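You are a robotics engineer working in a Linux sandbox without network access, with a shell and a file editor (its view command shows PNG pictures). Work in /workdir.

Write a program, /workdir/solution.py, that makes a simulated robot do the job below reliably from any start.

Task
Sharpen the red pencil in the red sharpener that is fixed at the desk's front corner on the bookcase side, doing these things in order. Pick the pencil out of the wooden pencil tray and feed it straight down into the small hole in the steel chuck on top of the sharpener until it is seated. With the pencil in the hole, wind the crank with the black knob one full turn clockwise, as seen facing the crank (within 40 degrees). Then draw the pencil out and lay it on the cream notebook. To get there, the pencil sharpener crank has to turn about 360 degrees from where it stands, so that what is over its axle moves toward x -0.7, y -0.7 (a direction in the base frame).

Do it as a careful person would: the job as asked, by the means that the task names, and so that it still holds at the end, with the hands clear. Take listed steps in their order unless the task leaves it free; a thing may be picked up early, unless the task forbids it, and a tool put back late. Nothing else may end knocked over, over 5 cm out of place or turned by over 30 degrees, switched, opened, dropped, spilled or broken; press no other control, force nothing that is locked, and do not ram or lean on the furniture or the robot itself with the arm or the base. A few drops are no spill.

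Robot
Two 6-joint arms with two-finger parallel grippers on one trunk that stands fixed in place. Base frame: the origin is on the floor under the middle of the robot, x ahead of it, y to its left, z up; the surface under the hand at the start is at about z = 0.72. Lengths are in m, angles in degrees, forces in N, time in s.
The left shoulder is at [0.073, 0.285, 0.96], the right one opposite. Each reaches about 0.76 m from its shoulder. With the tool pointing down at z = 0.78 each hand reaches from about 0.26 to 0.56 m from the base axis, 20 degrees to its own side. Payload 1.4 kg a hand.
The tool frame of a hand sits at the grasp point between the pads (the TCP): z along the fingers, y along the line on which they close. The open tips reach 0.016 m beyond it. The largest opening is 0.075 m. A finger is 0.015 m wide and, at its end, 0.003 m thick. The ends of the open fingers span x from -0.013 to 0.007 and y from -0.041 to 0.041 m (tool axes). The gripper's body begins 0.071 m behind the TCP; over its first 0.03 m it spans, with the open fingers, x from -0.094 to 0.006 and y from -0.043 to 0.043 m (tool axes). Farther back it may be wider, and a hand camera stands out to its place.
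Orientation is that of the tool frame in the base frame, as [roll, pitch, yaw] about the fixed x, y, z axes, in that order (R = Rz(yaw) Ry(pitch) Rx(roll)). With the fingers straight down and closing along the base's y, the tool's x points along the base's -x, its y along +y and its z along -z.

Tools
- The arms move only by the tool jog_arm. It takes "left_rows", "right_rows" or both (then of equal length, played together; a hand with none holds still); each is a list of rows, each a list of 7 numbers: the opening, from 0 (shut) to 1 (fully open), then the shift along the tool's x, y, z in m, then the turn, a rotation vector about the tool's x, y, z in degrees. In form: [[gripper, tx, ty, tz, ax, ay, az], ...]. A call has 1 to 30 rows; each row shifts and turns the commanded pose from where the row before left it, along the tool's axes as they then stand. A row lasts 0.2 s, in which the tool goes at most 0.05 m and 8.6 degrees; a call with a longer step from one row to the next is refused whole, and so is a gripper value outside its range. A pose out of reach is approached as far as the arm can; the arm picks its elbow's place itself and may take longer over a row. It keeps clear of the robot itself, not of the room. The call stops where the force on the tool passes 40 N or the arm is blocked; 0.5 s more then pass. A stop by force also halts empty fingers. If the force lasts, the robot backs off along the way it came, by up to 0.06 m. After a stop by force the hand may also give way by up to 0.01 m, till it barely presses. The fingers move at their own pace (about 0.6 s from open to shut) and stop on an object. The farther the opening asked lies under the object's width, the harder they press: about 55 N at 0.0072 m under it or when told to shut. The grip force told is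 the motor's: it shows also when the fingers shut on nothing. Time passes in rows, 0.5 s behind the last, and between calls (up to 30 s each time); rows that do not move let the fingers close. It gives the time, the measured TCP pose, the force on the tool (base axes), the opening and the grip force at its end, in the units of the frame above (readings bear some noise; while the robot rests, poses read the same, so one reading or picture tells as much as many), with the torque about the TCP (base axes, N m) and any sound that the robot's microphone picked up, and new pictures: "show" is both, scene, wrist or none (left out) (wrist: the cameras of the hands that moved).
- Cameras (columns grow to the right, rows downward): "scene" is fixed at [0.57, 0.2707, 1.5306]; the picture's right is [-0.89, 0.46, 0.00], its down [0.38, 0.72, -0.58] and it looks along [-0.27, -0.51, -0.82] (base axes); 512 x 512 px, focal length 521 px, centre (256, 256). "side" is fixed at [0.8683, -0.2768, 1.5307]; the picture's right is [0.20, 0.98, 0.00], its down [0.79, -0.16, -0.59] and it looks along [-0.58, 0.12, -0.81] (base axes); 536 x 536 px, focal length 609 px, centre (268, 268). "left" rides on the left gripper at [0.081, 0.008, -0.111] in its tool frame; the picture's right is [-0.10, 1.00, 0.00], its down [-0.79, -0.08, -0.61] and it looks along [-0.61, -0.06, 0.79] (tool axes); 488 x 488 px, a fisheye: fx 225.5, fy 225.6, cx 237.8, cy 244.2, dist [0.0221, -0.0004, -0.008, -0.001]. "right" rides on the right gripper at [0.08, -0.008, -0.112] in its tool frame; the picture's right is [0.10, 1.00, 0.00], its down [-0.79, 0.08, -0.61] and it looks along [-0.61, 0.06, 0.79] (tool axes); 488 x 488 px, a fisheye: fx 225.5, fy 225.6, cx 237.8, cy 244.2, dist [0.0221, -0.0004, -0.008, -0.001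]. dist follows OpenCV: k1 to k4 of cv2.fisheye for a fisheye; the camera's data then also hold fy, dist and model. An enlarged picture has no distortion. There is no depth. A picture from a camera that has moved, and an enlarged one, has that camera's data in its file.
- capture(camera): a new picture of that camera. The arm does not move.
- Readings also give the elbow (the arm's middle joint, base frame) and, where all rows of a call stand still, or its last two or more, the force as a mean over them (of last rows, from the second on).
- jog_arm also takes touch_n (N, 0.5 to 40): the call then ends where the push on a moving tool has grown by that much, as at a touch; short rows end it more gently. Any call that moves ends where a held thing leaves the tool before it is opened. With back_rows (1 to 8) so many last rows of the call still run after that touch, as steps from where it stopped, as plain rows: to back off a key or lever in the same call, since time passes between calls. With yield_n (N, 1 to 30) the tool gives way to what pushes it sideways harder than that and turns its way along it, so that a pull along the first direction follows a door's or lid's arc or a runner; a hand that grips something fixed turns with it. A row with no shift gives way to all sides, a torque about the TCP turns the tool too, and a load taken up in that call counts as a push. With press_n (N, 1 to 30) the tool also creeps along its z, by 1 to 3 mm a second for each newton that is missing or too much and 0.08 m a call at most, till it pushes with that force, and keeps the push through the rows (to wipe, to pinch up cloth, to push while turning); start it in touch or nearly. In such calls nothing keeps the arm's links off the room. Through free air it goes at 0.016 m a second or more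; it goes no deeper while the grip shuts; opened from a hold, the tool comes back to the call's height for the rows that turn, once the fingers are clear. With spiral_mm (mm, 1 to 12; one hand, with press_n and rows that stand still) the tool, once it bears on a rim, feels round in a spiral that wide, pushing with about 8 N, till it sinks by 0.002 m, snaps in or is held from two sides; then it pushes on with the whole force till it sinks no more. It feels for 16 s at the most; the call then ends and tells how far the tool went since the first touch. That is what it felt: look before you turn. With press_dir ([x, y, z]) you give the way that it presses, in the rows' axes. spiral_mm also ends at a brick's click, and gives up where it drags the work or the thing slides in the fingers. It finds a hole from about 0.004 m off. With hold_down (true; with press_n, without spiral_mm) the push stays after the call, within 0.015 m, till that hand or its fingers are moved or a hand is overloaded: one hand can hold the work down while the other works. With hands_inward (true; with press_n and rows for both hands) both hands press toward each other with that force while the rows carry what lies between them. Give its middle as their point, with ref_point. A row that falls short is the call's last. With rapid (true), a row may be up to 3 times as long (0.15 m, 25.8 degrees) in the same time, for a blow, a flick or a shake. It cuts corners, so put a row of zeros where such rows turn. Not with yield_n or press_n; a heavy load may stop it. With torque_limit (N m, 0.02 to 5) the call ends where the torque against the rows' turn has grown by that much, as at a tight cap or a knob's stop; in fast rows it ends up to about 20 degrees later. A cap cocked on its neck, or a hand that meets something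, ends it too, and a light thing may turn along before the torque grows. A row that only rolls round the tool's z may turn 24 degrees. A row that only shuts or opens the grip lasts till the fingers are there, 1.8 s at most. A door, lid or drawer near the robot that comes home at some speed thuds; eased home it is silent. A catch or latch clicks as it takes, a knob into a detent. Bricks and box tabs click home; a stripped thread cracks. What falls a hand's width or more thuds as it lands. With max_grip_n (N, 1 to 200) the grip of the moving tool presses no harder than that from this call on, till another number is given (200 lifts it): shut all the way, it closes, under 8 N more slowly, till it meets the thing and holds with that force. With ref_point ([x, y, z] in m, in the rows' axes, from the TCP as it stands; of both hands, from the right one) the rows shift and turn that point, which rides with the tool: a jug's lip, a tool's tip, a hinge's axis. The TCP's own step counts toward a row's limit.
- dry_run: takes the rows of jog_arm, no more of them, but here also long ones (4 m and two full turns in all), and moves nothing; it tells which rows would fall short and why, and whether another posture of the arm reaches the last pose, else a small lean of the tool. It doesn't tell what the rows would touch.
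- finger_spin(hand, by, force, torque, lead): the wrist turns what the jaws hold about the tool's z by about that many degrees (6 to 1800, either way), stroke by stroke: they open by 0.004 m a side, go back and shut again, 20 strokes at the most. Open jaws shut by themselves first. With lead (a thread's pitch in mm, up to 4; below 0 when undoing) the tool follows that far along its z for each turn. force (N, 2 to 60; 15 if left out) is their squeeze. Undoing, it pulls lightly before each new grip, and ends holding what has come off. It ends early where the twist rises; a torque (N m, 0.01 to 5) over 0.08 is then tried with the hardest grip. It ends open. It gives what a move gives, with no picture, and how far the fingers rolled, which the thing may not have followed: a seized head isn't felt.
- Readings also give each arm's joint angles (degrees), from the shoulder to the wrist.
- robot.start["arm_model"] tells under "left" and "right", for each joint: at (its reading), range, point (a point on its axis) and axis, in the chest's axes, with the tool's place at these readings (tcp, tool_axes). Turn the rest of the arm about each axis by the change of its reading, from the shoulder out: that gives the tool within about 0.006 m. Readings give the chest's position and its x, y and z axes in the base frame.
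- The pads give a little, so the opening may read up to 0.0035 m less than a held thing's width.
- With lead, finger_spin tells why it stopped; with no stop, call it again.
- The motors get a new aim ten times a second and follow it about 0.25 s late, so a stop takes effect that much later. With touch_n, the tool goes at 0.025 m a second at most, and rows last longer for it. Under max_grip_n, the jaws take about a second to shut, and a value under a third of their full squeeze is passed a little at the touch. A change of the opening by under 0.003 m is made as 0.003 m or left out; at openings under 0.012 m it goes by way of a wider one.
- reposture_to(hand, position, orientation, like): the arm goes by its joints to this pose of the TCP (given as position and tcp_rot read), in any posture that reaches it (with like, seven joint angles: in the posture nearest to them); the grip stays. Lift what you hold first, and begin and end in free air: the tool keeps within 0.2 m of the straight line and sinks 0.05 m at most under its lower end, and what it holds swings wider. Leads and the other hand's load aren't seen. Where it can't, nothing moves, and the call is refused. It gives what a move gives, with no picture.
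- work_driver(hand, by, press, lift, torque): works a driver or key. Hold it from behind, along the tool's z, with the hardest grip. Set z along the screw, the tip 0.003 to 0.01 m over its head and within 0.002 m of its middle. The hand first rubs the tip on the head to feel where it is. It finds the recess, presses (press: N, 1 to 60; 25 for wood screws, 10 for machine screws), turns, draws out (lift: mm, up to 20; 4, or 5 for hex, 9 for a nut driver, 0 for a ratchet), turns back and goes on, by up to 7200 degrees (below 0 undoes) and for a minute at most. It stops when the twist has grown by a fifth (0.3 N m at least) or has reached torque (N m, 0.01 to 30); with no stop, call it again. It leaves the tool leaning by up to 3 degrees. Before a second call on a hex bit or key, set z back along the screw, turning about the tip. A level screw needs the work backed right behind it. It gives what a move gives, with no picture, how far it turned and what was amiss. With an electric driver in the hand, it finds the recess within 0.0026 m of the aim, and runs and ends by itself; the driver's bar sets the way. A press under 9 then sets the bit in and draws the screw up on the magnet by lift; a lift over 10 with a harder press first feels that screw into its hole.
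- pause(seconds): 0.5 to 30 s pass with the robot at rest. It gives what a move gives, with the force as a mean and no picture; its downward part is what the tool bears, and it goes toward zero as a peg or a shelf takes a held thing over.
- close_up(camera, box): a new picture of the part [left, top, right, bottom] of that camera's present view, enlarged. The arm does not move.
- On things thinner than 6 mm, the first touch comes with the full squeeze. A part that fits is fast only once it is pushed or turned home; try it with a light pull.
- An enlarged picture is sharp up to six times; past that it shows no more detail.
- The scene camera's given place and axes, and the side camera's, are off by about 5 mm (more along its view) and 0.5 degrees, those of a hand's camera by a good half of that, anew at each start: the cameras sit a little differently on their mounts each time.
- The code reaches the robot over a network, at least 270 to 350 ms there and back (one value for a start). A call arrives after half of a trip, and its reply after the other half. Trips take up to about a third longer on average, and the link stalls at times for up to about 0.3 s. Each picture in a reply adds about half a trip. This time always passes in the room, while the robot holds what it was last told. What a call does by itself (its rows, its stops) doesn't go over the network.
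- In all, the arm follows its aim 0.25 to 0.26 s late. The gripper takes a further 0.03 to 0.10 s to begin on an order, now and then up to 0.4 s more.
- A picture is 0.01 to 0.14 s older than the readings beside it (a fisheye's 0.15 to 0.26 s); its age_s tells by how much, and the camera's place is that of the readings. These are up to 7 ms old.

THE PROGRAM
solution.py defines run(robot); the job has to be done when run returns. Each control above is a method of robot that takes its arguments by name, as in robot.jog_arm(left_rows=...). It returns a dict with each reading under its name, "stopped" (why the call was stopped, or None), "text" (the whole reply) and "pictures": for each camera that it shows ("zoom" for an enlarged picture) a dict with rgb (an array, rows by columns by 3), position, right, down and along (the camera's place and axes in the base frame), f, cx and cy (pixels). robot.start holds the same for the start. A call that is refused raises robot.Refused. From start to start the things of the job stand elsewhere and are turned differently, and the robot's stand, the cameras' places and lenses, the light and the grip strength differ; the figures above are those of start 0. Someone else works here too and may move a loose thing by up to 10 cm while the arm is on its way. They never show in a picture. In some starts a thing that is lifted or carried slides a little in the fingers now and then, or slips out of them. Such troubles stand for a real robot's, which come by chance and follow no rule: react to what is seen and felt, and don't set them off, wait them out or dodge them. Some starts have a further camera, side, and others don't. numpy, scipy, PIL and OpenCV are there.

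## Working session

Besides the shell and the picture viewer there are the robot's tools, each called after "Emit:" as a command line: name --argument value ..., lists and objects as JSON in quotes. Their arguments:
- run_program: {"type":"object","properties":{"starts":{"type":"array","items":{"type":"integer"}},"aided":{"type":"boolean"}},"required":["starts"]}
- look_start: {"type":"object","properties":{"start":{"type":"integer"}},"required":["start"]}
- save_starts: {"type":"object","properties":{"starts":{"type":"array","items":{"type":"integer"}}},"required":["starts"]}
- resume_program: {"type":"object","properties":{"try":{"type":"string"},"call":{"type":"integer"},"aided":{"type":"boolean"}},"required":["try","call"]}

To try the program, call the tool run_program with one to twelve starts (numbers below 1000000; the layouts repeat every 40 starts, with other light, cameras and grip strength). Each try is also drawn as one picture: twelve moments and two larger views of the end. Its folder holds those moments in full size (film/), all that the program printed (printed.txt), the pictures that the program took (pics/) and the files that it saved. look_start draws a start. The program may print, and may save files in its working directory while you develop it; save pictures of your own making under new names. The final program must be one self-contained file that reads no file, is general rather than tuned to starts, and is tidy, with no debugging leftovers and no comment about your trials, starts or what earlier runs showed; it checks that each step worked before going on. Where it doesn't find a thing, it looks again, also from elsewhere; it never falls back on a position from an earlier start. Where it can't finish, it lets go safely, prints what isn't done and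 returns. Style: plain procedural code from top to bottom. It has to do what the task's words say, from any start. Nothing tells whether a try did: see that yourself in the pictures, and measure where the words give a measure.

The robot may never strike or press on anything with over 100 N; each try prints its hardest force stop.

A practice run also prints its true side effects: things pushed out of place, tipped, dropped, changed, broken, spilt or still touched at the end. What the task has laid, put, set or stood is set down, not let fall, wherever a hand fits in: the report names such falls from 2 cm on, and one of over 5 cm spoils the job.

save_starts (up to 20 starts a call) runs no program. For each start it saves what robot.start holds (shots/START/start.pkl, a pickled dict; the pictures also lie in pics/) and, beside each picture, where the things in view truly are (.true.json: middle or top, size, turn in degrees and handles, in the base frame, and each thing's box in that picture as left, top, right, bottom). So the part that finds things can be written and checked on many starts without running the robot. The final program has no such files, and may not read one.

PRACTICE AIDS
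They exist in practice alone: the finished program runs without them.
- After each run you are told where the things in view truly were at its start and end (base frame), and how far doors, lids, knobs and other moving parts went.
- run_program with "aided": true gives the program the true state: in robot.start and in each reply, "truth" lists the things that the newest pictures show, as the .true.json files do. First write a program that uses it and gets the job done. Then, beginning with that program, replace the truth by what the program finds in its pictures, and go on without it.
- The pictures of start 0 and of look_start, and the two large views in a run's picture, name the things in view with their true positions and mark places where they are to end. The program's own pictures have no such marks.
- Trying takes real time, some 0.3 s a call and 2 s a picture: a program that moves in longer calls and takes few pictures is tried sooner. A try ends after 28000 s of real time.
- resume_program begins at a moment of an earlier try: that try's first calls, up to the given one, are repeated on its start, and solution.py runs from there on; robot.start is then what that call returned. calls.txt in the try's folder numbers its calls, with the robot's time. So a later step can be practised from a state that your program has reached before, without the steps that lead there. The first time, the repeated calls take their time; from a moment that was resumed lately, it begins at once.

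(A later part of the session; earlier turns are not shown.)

View /workdir/v/a.png

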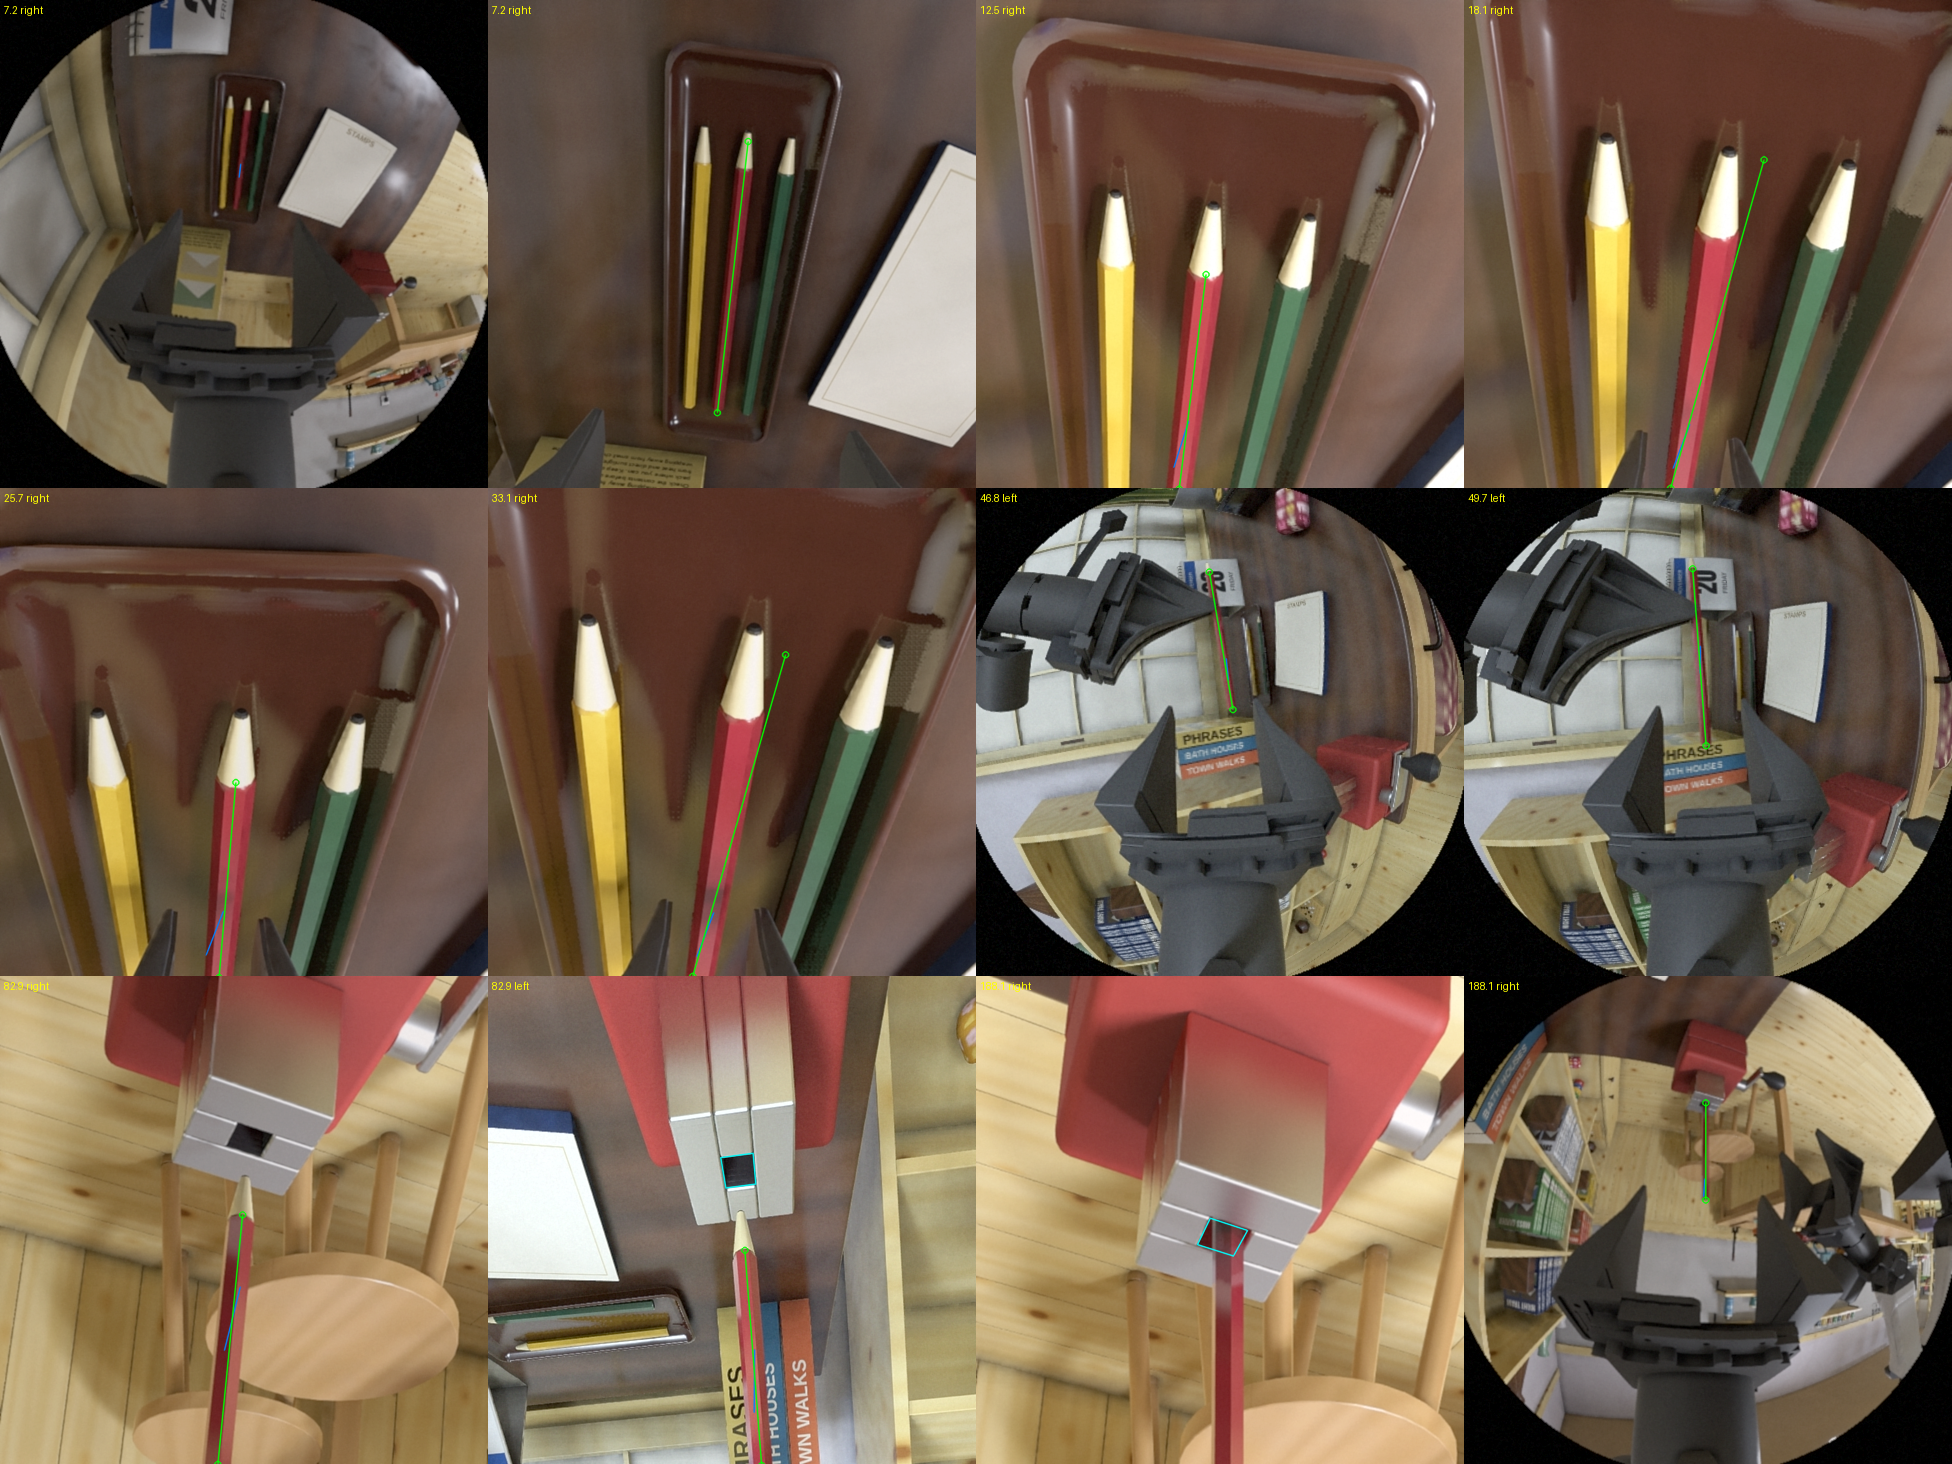

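```bash
cd /workdir && python3 ov.py 008_start6 136 230 look trace knob book
```

```text
16
```

View /workdir/v/a.png

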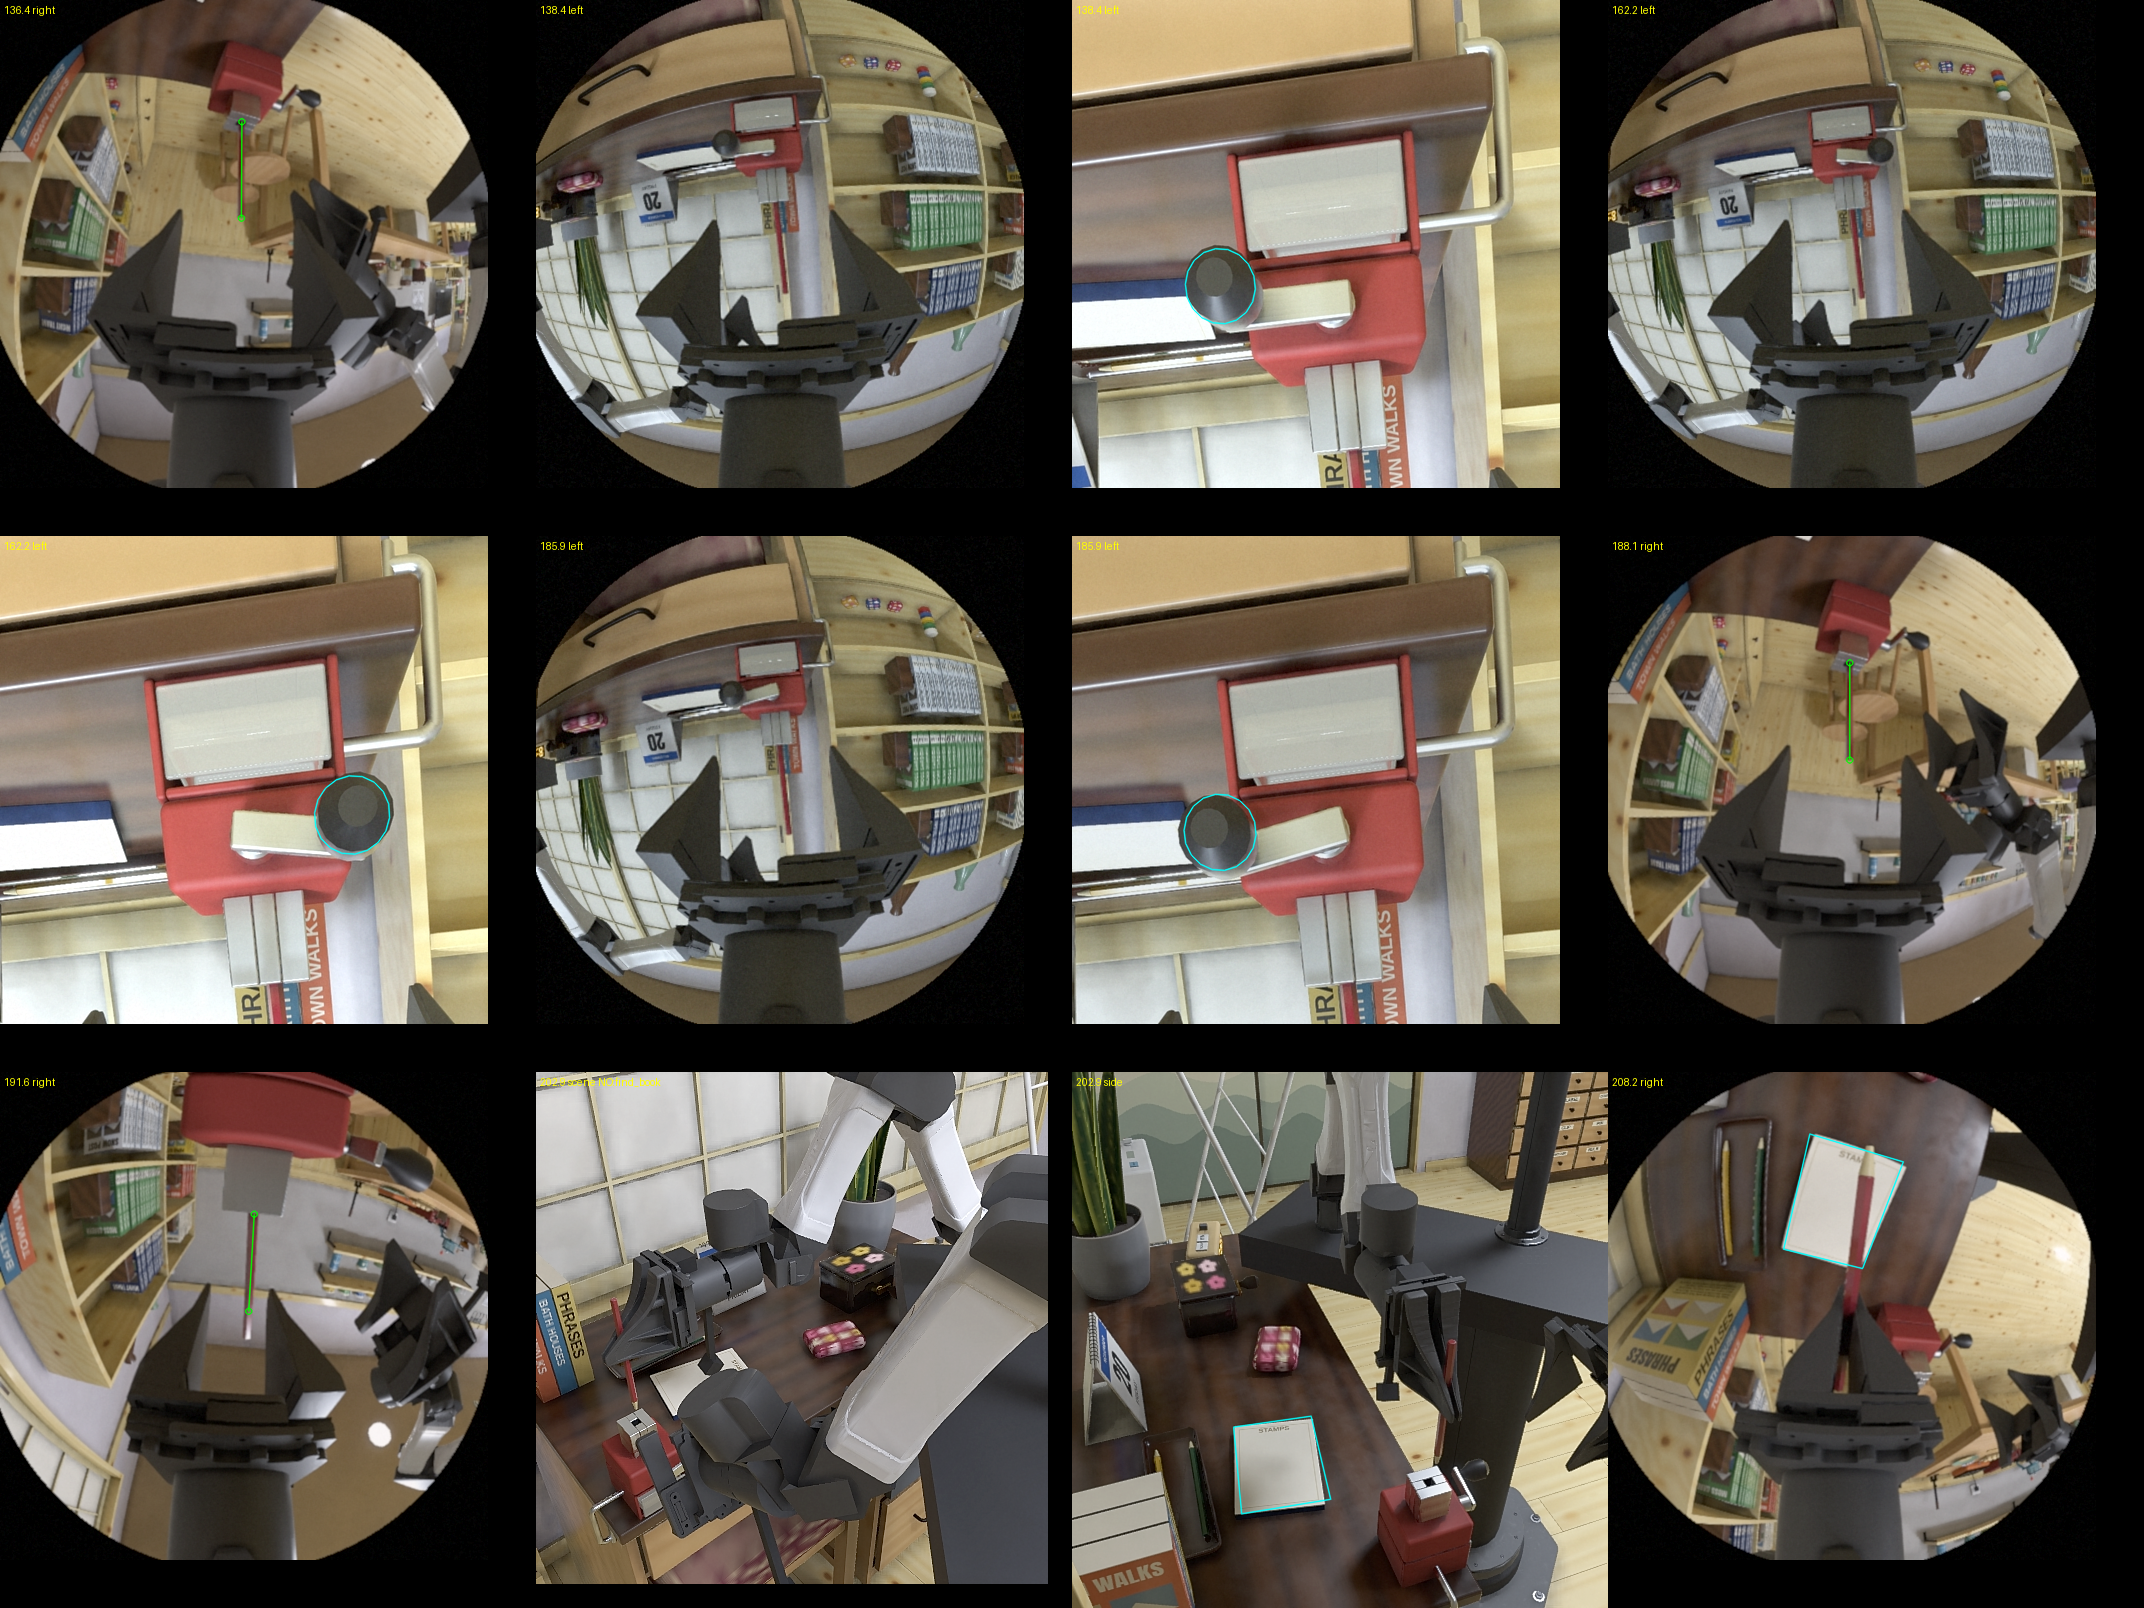

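```bash
cd /workdir && ls && cat build.sh && wc -l p*.py && cat p1_head.py
```

```text
__pycache__
build.sh
dv.py
e1.py
e2.py
e3.py
e4.py
ehead.py
final.py
geo.py
kin.py
lib0.py
lib1.py
mont.py
ov.py
p1_head.py
p2_find.py
p2a.py
p3_move.py
p4_steps.py
p9_dev.py
pics
runs
shots
show.py
solution.py
start0
summ.py
t1.py
t2.py
t3.py
t4.py
t5.py
t6.py
t7.py
v
#!/bin/bash
cd /workdir; cat p1_head.py p2_find.py p3_move.py p4_steps.py > final.py
if [ "$1" = final ]; then cp final.py solution.py; else cat final.py p9_dev.py > solution.py; fi
python3 -m py_compile solution.py && wc -l final.py
  206 p1_head.py
  114 p2_find.py
   22 p2a.py
  181 p3_move.py
  350 p4_steps.py
   63 p9_dev.py
  936 total
"""Sharpen the red pencil and lay it on the notebook.

The right hand picks the pencil up and passes it to the left, which feeds it into the chuck
and winds the crank. The right hand then draws the pencil out and lays it on the notebook.
Lengths are in metres and angles in degrees.
"""
import itertools

import cv2
import numpy as np
from scipy import ndimage
from scipy.optimize import least_squares
from scipy.spatial.transform import Rotation

# Directions. The task names the way in which the top of the crank moves; the desk's front
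# edge runs that way, and the crank's axle points square to it, out of the desk.
UP = np.array([0.0, 0.0, 1.0])
ALONG = np.array([-1.0, -1.0, 0.0]) / np.sqrt(2)
FRONT = np.cross(ALONG, UP)
TOOL_X, TOOL_Y, TOOL_Z = np.eye(3)

# Sizes of the things.
DESK_Z = 0.72
DESK_MIDDLE, DESK_REACH = np.array([0.48, -0.18, DESK_Z]), 0.35
LYING_Z = DESK_Z + 0.0075
PENCIL_LENGTH, CONE_LENGTH = 0.157, 0.012
BOOK_LENGTH, BOOK_WIDTH, BOOK_Z = 0.15, 0.11, DESK_Z + 0.012
CHUCK_Z, HOLE_DEPTH = DESK_Z + 0.122, 0.04
AXLE_Z, CRANK_RADIUS = DESK_Z + 0.066, 0.035
KNOB_OUT, KNOB_RADIUS = 0.085, 0.012

# How far from its point the pencil is held: for picking up, for feeding and for drawing out.
PICK_HOLD, FEED_HOLD, DRAW_HOLD = 0.048, 0.118, 0.1

# Places in the robot's reach: where the hands meet, and where the right one looks round from.
MEETING = np.array([0.42, -0.14, 0.9])
LOOKOUTS = np.array([[0.38, -0.36, 1.0], [0.38, -0.14, 1.02], [0.26, -0.42, 1.0]])

# Points of a hand, in its tool frame.
FINGERTIP = np.array([0.005, 0.0, 0.016])
LENS = np.array([0.08, 0.0, -0.111])

# An open finger's outline as its hand's camera sees it: outward from the middle, and back
# from the fingertip.
FINGER_OUTLINE = 0.001 * np.array([[39.3, 40], [38, 25], [37.2, 12], [37.2, 3], [39.5, 1],
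                                   [42, 2], [48, 10], [55, 18], [64, 25.5]])


# ------------------------------------------------------------------------------ geometry

def unit(vector):
    return vector / np.linalg.norm(vector, axis=-1, keepdims=True)


def flat(vector):
    return vector * [1.0, 1.0, 0.0]


def turn(axis, angle):
    return cv2.Rodrigues(np.asarray(axis, float) * np.radians(angle))[0]


def frame(x, z):
    """Tool orientation with the fingers along z and the camera's side toward x."""
    x = unit(x - z * (x @ z))
    return np.column_stack([x, np.cross(z, x), z])


def facing(side, pitch):
    """Tool orientation that comes in from a level direction, pointing down by pitch."""
    return frame(-UP, -side * np.cos(np.radians(pitch)) - UP * np.sin(np.radians(pitch)))


def angle_between(a, b):
    return np.degrees(np.arccos(np.clip(unit(a) @ unit(b), -1.0, 1.0)))


# ------------------------------------------------------------------------------- cameras

def camera_of(picture):
    return dict(picture, axes=np.column_stack([picture[k] for k in ("right", "down", "along")]))


def lens_factor(camera, angle):
    return 1 + sum(k * angle ** (2 * i + 2) for i, k in enumerate(camera["dist"]))


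def to_pixels(camera, points):
    x, y, z = np.moveaxis((points - camera["position"]) @ camera["axes"], -1, 0)
    if camera.get("model") == "fisheye":
        radius = np.hypot(x, y) + 1e-9
        angle = np.minimum(np.arctan2(radius, z), 1.4)
        scale = angle * lens_factor(camera, angle) / radius
    else:
        scale = 1 / np.maximum(z, 1e-6)
    return np.stack([camera["cx"] + camera["f"] * x * scale,
                     camera["cy"] + camera.get("fy", camera["f"]) * y * scale], axis=-1)


def fisheye_rays(camera, pixels):
    x = (pixels[..., 0] - camera["cx"]) / camera["f"]
    y = (pixels[..., 1] - camera["cy"]) / camera["fy"]
    radius = angle = np.hypot(x, y) + 1e-9
    for _ in range(6):
        angle = radius / lens_factor(camera, angle)
    scale = np.sin(angle) / radius
    return np.stack([x * scale, y * scale, np.cos(angle)], axis=-1) @ camera["axes"].T


def orientation_error(camera):
    """The turn that takes a hand camera from its reading to where it truly looks.

    Most straight edges in the room are upright or run along or square to the desk.
    """
    grey = cv2.cvtColor(camera["rgb"], cv2.COLOR_RGB2GRAY)
    found = cv2.createLineSegmentDetector().detect((255 * (grey / 255) ** 0.7).astype(np.uint8))[0]
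    if found is None:
        return np.eye(3)
    ends = found.reshape(-1, 2, 2).astype(float)
    lengths = np.linalg.norm(ends[:, 0] - ends[:, 1], axis=1)
    x, y = ((ends.mean(axis=1) - [camera["cx"], camera["cy"]]) / camera["f"]).T
    on_gripper = (y > -0.2) & (np.abs(x) < np.minimum(0.66, 0.48 + 0.8 * y))
    keep = (lengths > 10) & (np.hypot(x, y) < 1.08) & ~on_gripper
    rays, lengths = fisheye_rays(camera, ends[keep]), lengths[keep]
    normals = unit(np.cross(rays[:, 0], rays[:, 1]))
    room = np.array([ALONG, FRONT, UP])

    guesses = np.radians(list(itertools.product(np.arange(-9, 9.1, 1.5), repeat=3)))
    misfits = np.abs(room @ Rotation.from_rotvec(guesses).as_matrix() @ normals.T).min(axis=1)
    support = np.exp(-(misfits / np.radians(1.5)) ** 2) @ lengths
    support *= np.exp(-(guesses ** 2).sum(axis=1) / np.radians(25) ** 2)
    error = cv2.Rodrigues(guesses[support.argmax()])[0]
    for width in np.radians([2, 1.5, 1.2, 1, 1, 0.8, 0.8, 0.8]):
        turned = normals @ error.T
        nearest = room[np.abs(turned @ room.T).argmin(axis=1)]
        misfit, slope = (turned * nearest).sum(axis=1), np.cross(turned, nearest)
        weighted = slope.T * lengths / (1 + (misfit / width) ** 2) ** 2
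        error = cv2.Rodrigues(-np.linalg.solve(weighted @ slope + np.eye(3), weighted @ misfit))[0] @ error
    return error


def log_colours(camera, points):
    """Logarithms of red, green and blue where the camera sees a 2-d array of points."""
    pixels = to_pixels(camera, points).astype(np.float32)
    picture = cv2.GaussianBlur(camera["rgb"].astype(np.float32), (0, 0), 0.6)
    return np.log(cv2.remap(picture, pixels, None, cv2.INTER_LINEAR) + 12)


def mount_error(camera, tcp, tool):
    """How far a hand camera sits from its given place, in tool axes, judged by the open fingers."""
    lens = tool.T @ (camera["position"] - tcp)
    down = unit(np.cross(FINGERTIP - lens, [0.0, 1.0, 0.0]))
    outline = np.linspace(FINGER_OUTLINE[:-1], FINGER_OUTLINE[1:], 7)[1:-1]
    outward = unit(np.diff(FINGER_OUTLINE, axis=0))[:, ::-1] * [1, -1]
    planes = np.array([[[0, sign, 0], down] for sign in (-1, 1)])
    error = np.zeros(3)
    for reach, step in ((0.007, 0.001), (0.0015, 0.00025)):
        guesses = error + list(itertools.product(steps(reach, step), repeat=3))
        warmth = []
        for gap in (0.001, -0.001):
            points = (FINGERTIP + (outline + gap * outward)[:, None] @ planes).reshape(-1, 3)
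            warmth.append(log_colours(camera, tcp + (points - guesses[:, None]) @ tool.T) @ [2, 0, -1])
        contrast = (warmth[0] - warmth[1]).reshape(len(guesses), len(outline), -1).mean(axis=1)
        scores = np.arcsinh(contrast / 0.05).mean(axis=1) - 2000 * (guesses ** 2).sum(axis=1)
        error = guesses[scores.argmax()]
    return error


def grid(origin, across, down, xs, ys):
    """Points of a plane: columns run along across, rows along down."""
    return origin + xs[None, :, None] * across + ys[:, None, None] * down


def steps(reach, step):
    count = int(round(reach / step))
    return np.arange(-count, count + 1) * step


def redness(colours):
    return colours[..., 0] - 2 * colours[..., 1] + colours[..., 2]


def box_mean(image, step, size, offset=(0.0, 0.0)):
    """For each pixel, the mean over a box of that size which lies that far from it."""
    blurred = cv2.blur(image, tuple(2 * int(side / step / 2) + 1 for side in size))
    shift = np.float32([[1, 0, -offset[0] / step], [0, 1, -offset[1] / step]])
    return cv2.warpAffine(blurred, shift, image.shape[::-1], borderMode=cv2.BORDER_REPLICATE)


def best_match(camera, origin, across, down, reach, step, angles, rate):
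    """Lay the picture on a plane and find where, and turned how, rate(colours) is highest.

    Returns the score, the place and the direction of the matched image's rows.
    """
    offsets = steps(reach, step)
    image = log_colours(camera, grid(origin, across, down, offsets, offsets))
    middle, best = len(offsets) // 2, (-np.inf, origin, across)
    for angle in angles:
        spin = cv2.getRotationMatrix2D((middle, middle), float(angle), 1.0)
        scores = rate(cv2.warpAffine(image, spin, image.shape[:2], borderMode=cv2.BORDER_REPLICATE))
        row, column = np.unravel_index(scores.argmax(), scores.shape)
        if scores[row, column] > best[0]:
            spin = turn(np.cross(across, down), angle)
            place = origin + spin @ (offsets[column] * across + offsets[row] * down)
            best = (scores[row, column], place, spin @ across)
    return best
```

```bash
cd /workdir && cat p2_find.py
```

```text
# ------------------------------------------------------------------------ finding things

def find_hole(camera, guess, reach):
    """The middle of the dark square in the chuck's top, or None."""
    step = 0.0003

    def rate(colours):
        light = colours.mean(axis=2)
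        tint = np.abs(redness(colours)) + np.abs(colours[..., 0] - colours[..., 2])
        rims = [box_mean(light, step, size, offset) for side in (-0.009, 0.009)
                for size, offset in (((0.007, 0.012), (side, 0)), ((0.012, 0.007), (0, side)))]
        rim = (np.min(rims, axis=0) + np.mean(rims, axis=0)) / 2
        return rim - box_mean(light, step, (0.01, 0.01)) - 0.5 * box_mean(tint, step, (0.03, 0.03))

    score, place, _ = best_match(camera, guess, ALONG, FRONT, reach + 0.02, step, [0], rate)
    return place if score > 0.25 else None


def find_sharpener(camera):
    """The hole of the sharpener: a red block with the steel chuck on top. Or None."""
    step = 0.004
    offsets = steps(DESK_REACH, step)
    points = grid(DESK_MIDDLE + UP * 0.055, ALONG, FRONT, offsets, offsets)
    red = np.clip(redness(log_colours(camera, points)), 0.4, 1.1) - 0.4
    scores = box_mean(red, step, (0.075, 0.075)) - box_mean(red, step, (0.2, 0.2))
    peaks = (scores == ndimage.maximum_filter(scores, 25)) & (scores > 0.1)
    for place in points[peaks][np.argsort(-scores[peaks])]:
        hole = find_hole(camera, flat(place) + UP * CHUCK_Z, 0.04)
        if hole is not None:
            return hole
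    return None


def find_book(camera, guess, reach):
    """The notebook's middle and the direction of its long side, or None."""
    step = 0.003

    def rate(colours):
        light, contrasts = colours[..., 2], []
        on_pencil = cv2.dilate(redness(colours), np.ones((3, 3))) > 0.5
        light = np.where(on_pencil, ndimage.grey_closing(light, 9), light)
        for side in (-1, 1):
            for size, half in (((0.009, 0.8 * BOOK_WIDTH), np.array([BOOK_LENGTH / 2, 0])),
                               ((0.8 * BOOK_LENGTH, 0.009), np.array([0, BOOK_WIDTH / 2]))):
                inner, outer = (box_mean(light, step, size, side * (half + gap * unit(half)))
                                for gap in (-0.007, 0.009))
                contrasts.append(inner - outer)
        size = (0.85 * BOOK_LENGTH, 0.85 * BOOK_WIDTH)
        spread = np.sqrt(np.abs(box_mean(light ** 2, step, size) - box_mean(light, step, size) ** 2))
        return np.tanh(np.array(contrasts) / 0.6).mean(axis=0) - spread

    score, place, direction = best_match(camera, flat(guess) + UP * BOOK_Z, ALONG, FRONT,
                                         reach + 0.1, step, range(0, 180, 4), rate)
    return (place, direction) if score > 0.55 else None


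def find_red_bar(camera, guess, across, down, reach, angles, length):
    """A point on the pencil's red shaft, as it appears in a plane, and its direction. Or None."""
    step = 0.0015 if reach > 0.15 else 0.001

    def rate(colours):
        red = redness(colours)
        flanks = [box_mean(red, step, (0.008, 0.003), (0, side))
                  for side in (-0.022, -0.0075, 0.0075, 0.022)]
        ridge = box_mean(red, step, (0.008, 0.005)) - np.max(flanks, axis=0)
        return box_mean(np.clip(ridge / 0.4, 0, 1), step, (length, 0))

    score, place, direction = best_match(camera, guess, across, down, reach + length / 2, step,
                                         angles, rate)
    return (place, direction) if score > 0.35 else None


def trace_shaft(camera, place, direction, normal):
    """Follow the red shaft in the plane with this normal: its front and rear end, or None."""
    step = 0.0005
    xs, ys = steps(PENCIL_LENGTH, step), steps(0.02, step)
    for _ in range(3):
        sideways = np.cross(normal, direction)
        red = cv2.blur(redness(log_colours(camera, grid(place, direction, sideways, xs, ys))), (5, 1))
        raised = cv2.morphologyEx(red, cv2.MORPH_TOPHAT, np.ones((29, 1), np.uint8))
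        inside = np.clip(raised / 0.25 - 0.5, 0, 1) * (np.abs(ys) < 0.006)[:, None]
        widths = inside.sum(axis=0) * step
        runs, _ = ndimage.label(ndimage.binary_closing(widths > 0.003, np.ones(17)))
        run = runs == 1 + np.bincount(runs, minlength=2)[1:].argmax()
        if run.sum() * step < 0.03:
            return None
        middles = ys @ inside[:, run] / (inside[:, run].sum(axis=0) + 1e-9)
        line = np.polyfit(xs[run], middles, 1, w=np.minimum(widths[run], 0.007) ** 2)
        ends = np.array([place + x * direction + np.polyval(line, x) * sideways for x in xs[run][[-1, 0]]])
        place, direction = ends.mean(axis=0), unit(ends[0] - ends[1])
    return ends


def cone_contrast(camera, end, outward):
    """How much the stretch beyond an end of the lying shaft stands out as bare wood."""
    points = grid(end + 0.004 * outward, outward, np.cross(UP, outward),
                  steps(0.004, 0.001), np.array([-0.007, 0.0, 0.007]))
    one_side, middle, other_side = log_colours(camera, points)
    contrast = middle - (one_side + other_side) / 2
    return np.maximum(contrast[:, 1], 2 * (contrast[:, 1] - contrast[:, 2])).mean()


def find_knob(camera, axle):
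    """The middle of the black knob, which lies on a circle round the axle, or None."""
    offsets = steps(CRANK_RADIUS + 0.016, 0.001)
    places = grid(axle, ALONG, UP, offsets, offsets).reshape(-1, 3)
    places = places[np.abs(np.linalg.norm(places - axle, axis=1) - CRANK_RADIUS) < 0.016]
    spokes = np.array([turn(FRONT, angle) @ UP for angle in range(0, 360, 10)])
    outer, inner = (log_colours(camera, places[:, None] + (KNOB_RADIUS + gap) * spokes)
                    for gap in (0.002, -0.002))
    scores = np.tanh((outer - inner) @ [2, 0, -1] / 0.4).mean(axis=1) - inner.std(axis=1).mean(axis=1)
    return places[scores.argmax()] if scores.max() > 0.3 else None
```

```bash
cd /workdir && cat p3_move.py
```

```text
# -------------------------------------------------------------------------------- moving

def pose(rig, side):
    """Where a hand is and how it is truly turned."""
    read = Rotation.from_euler("xyz", rig[side + "_tcp_rot"], degrees=True).as_matrix()
    return np.array(rig[side + "_position"]), rig["error"][side] @ read


def reaches(rig, side, position, tool):
    """Whether the arm gets to this pose with some room left in every joint."""
    model, moving = rig["arm_model"][side], [0, 1, 3, 4, 5, 6]
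    chest, chest_axes = np.array(rig["chest position"]), np.array(rig["chest axes"]).T
    wanted = rig["error"][side].T @ tool
    low, high = (np.array(model["range"])[moving] + [4, -4]).T
    low[2] = max(low[2], 32)  # a nearly straight elbow tracks badly

    def misfit(angles):
        place, axes = np.array(model["tcp"]), np.array(model["tool_axes"]).T
        for joint, angle in zip(moving[::-1], angles[::-1]):
            spin, point = turn(model["axis"][joint], angle - model["at"][joint]), model["point"][joint]
            place, axes = point + spin @ (place - point), spin @ axes
        return np.r_[chest + chest_axes @ place - position, 0.2 * (chest_axes @ axes - wanted).ravel()]

    start = np.clip(np.array(rig[side + "_joint angles"])[moving], low, high)
    return np.abs(least_squares(misfit, start, bounds=(low, high), max_nfev=40).fun).max() < 0.001


def holds(rig, side):
    return rig["opening"][side] == 0 and 0.003 < rig[side + "_gripper_width"] < 0.0105


def follow(rig, side, poses, **options):
    """Take a hand through these poses. True where a touch that was asked for ended the move."""
    rows = []
    for (start, tool), (end, next_tool) in zip(poses, poses[1:]):
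        shift = tool.T @ rig["error"][side] @ (end - start)
        spin = Rotation.from_matrix(tool.T @ next_tool).as_rotvec(degrees=True)
        rows.append([rig["opening"][side]] + shift.tolist() + spin.tolist())
    for first in range(0, len(rows), 30):
        rig.update(rig["robot"].jog_arm(**{side + "_rows": rows[first:first + 30]}, **options))
        if rig["holder"] == side and not holds(rig, side):
            rig["holder"] = None
            raise RuntimeError(f"the pencil left the {side} hand")
        if rig["stopped"] and "touch_n" in options:
            return True
        if rig["stopped"]:
            raise RuntimeError(rig["stopped"])
    return False


def move(rig, side, position, tool, within=0.015, pace=0.03, **options):
    """Go straight to a pose, and make up for the soft joints till the hand is within that of it."""
    for attempt in range(6):
        start, start_tool = pose(rig, side)
        spin = Rotation.from_matrix(start_tool.T @ tool).as_rotvec(degrees=True)
        distance, angle = np.linalg.norm(position - start), np.linalg.norm(spin)
        if attempt and distance < within and angle < 1 + 150 * within:
            return False
        shares = np.linspace(0, 1, 2 + int(max(distance / pace, angle / 7)))
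        poses = [(start + share * (position - start), start_tool @ turn(spin, share)) for share in shares]
        if follow(rig, side, poses, **options):
            return True
    if np.linalg.norm(position - pose(rig, side)[0]) > within + 0.01:
        raise RuntimeError(f"the {side} hand does not get to its place")
    return False


def shift(rig, side, offset, **options):
    position, tool = pose(rig, side)
    return move(rig, side, position + offset, tool, **options)


def back_off(rig, side, distance):
    shift(rig, side, -distance * pose(rig, side)[1][:, 2], pace=0.015)


def grip(rig, side, opening, **options):
    rig["opening"][side] = opening
    if rig["holder"] == side:
        rig["holder"] = None
    follow(rig, side, [pose(rig, side)] * 2, **options)


def take_pencil(rig, side, point, direction):
    """Shut a hand on the pencil, which has its point there, and note how it sits in the hand."""
    grip(rig, side, 0, max_grip_n=200)
    if not holds(rig, side):
        raise RuntimeError(f"the {side} hand missed the pencil")
    rig["holder"] = side
    note_pencil(rig, point, direction)


def note_pencil(rig, point, direction):
    position, tool = pose(rig, rig["holder"])
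    rig["held"] = (tool.T @ (point - position), tool.T @ direction)


def held_pencil(rig):
    """The held pencil's point and direction."""
    position, tool = pose(rig, rig["holder"])
    return position + tool @ rig["held"][0], tool @ rig["held"][1]


def carrying_pose(rig, point, direction, like):
    """The pose, turned about like that, which gives the held pencil this point and direction."""
    tool = Rotation.align_vectors(direction, like @ rig["held"][1])[0].as_matrix() @ like
    return point - tool @ rig["held"][0], tool


# ------------------------------------------------------------------------------- looking

def true_camera(rig, name, picture):
    camera = dict(camera_of(picture), name=name)
    if name in rig["error"]:
        (tcp, tool), error = pose(rig, name), rig["error"][name]
        camera["position"] = tcp + error @ (camera["position"] - tcp) + tool @ rig["mount"][name]
        camera["axes"] = error @ camera["axes"]
    return camera


def look(rig, name):
    """A new picture. From a hand's camera it also tells how that hand is truly turned."""
    picture = rig["robot"].capture(camera=name)["pictures"][name]
    if name in rig["error"]:
        rig["error"][name] = orientation_error(camera_of(picture))
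    return true_camera(rig, name, picture)


def enlarge(rig, camera, points):
    """A new, enlarged picture of the part of a camera's view that holds these points."""
    pixels, size = to_pixels(camera, np.array(points)), len(camera["rgb"])
    half = np.clip(np.ptp(pixels, axis=0).max() / 2 + 15, size / 12, size / 2)
    middle = np.clip((pixels.min(axis=0) + pixels.max(axis=0)) / 2, half, size - half)
    box = [int(edge) for edge in (*(middle - half), *(middle + half))]
    reply = rig["robot"].close_up(camera=camera["name"], box=box)
    return true_camera(rig, camera["name"], reply["pictures"]["zoom"])


def views(rig):
    """Pictures to search in: the fixed cameras', then the right hand's from above the desk."""
    for name in rig["fixed"]:
        yield look(rig, name)
    for place in LOOKOUTS:
        rise(rig, "right")
        move(rig, "right", place, frame(ALONG, -UP))
        yield look(rig, "right")
        yield look(rig, "scene")


def rise(rig, side):
    """Lift a hand above the things on the desk."""
    position, _ = pose(rig, side)
    if position[2] < 0.86:
        inward = unit(flat(np.array(rig[side + "_elbow"]) - position))
        shift(rig, side, (0.88 - position[2]) * (UP + 0.3 * inward))


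def spot_lying_pencil(rig, camera, guess, reach):
    """The lying pencil's point and the direction that it points in, or None."""
    bar = find_red_bar(camera, flat(guess) + UP * LYING_Z, ALONG, FRONT, reach, range(-90, 90, 2), 0.13)
    if bar is None:
        return None
    place, direction = bar
    camera = enlarge(rig, camera, [place + 0.11 * direction, place - 0.11 * direction])
    ends = trace_shaft(camera, place, direction, UP)
    if ends is None or np.linalg.norm(ends[0] - ends[1]) < 0.11:
        return None
    direction = unit(ends[0] - ends[1])
    front, rear = cone_contrast(camera, ends[0], direction), cone_contrast(camera, ends[1], -direction)
    if rear > front:
        ends, direction = ends[::-1], -direction
    return ends[0] + CONE_LENGTH * direction, direction


def spot_held_shaft(camera, place, direction, length):
    """The front and rear end of a shaft that is in the air about there, or None."""
    sideways = unit(np.cross(camera["position"] - place, direction))
    bar = find_red_bar(camera, place, direction, sideways, 0.025, np.arange(-20, 21), length)
    return None if bar is None else trace_shaft(camera, *bar, np.cross(direction, sideways))
```

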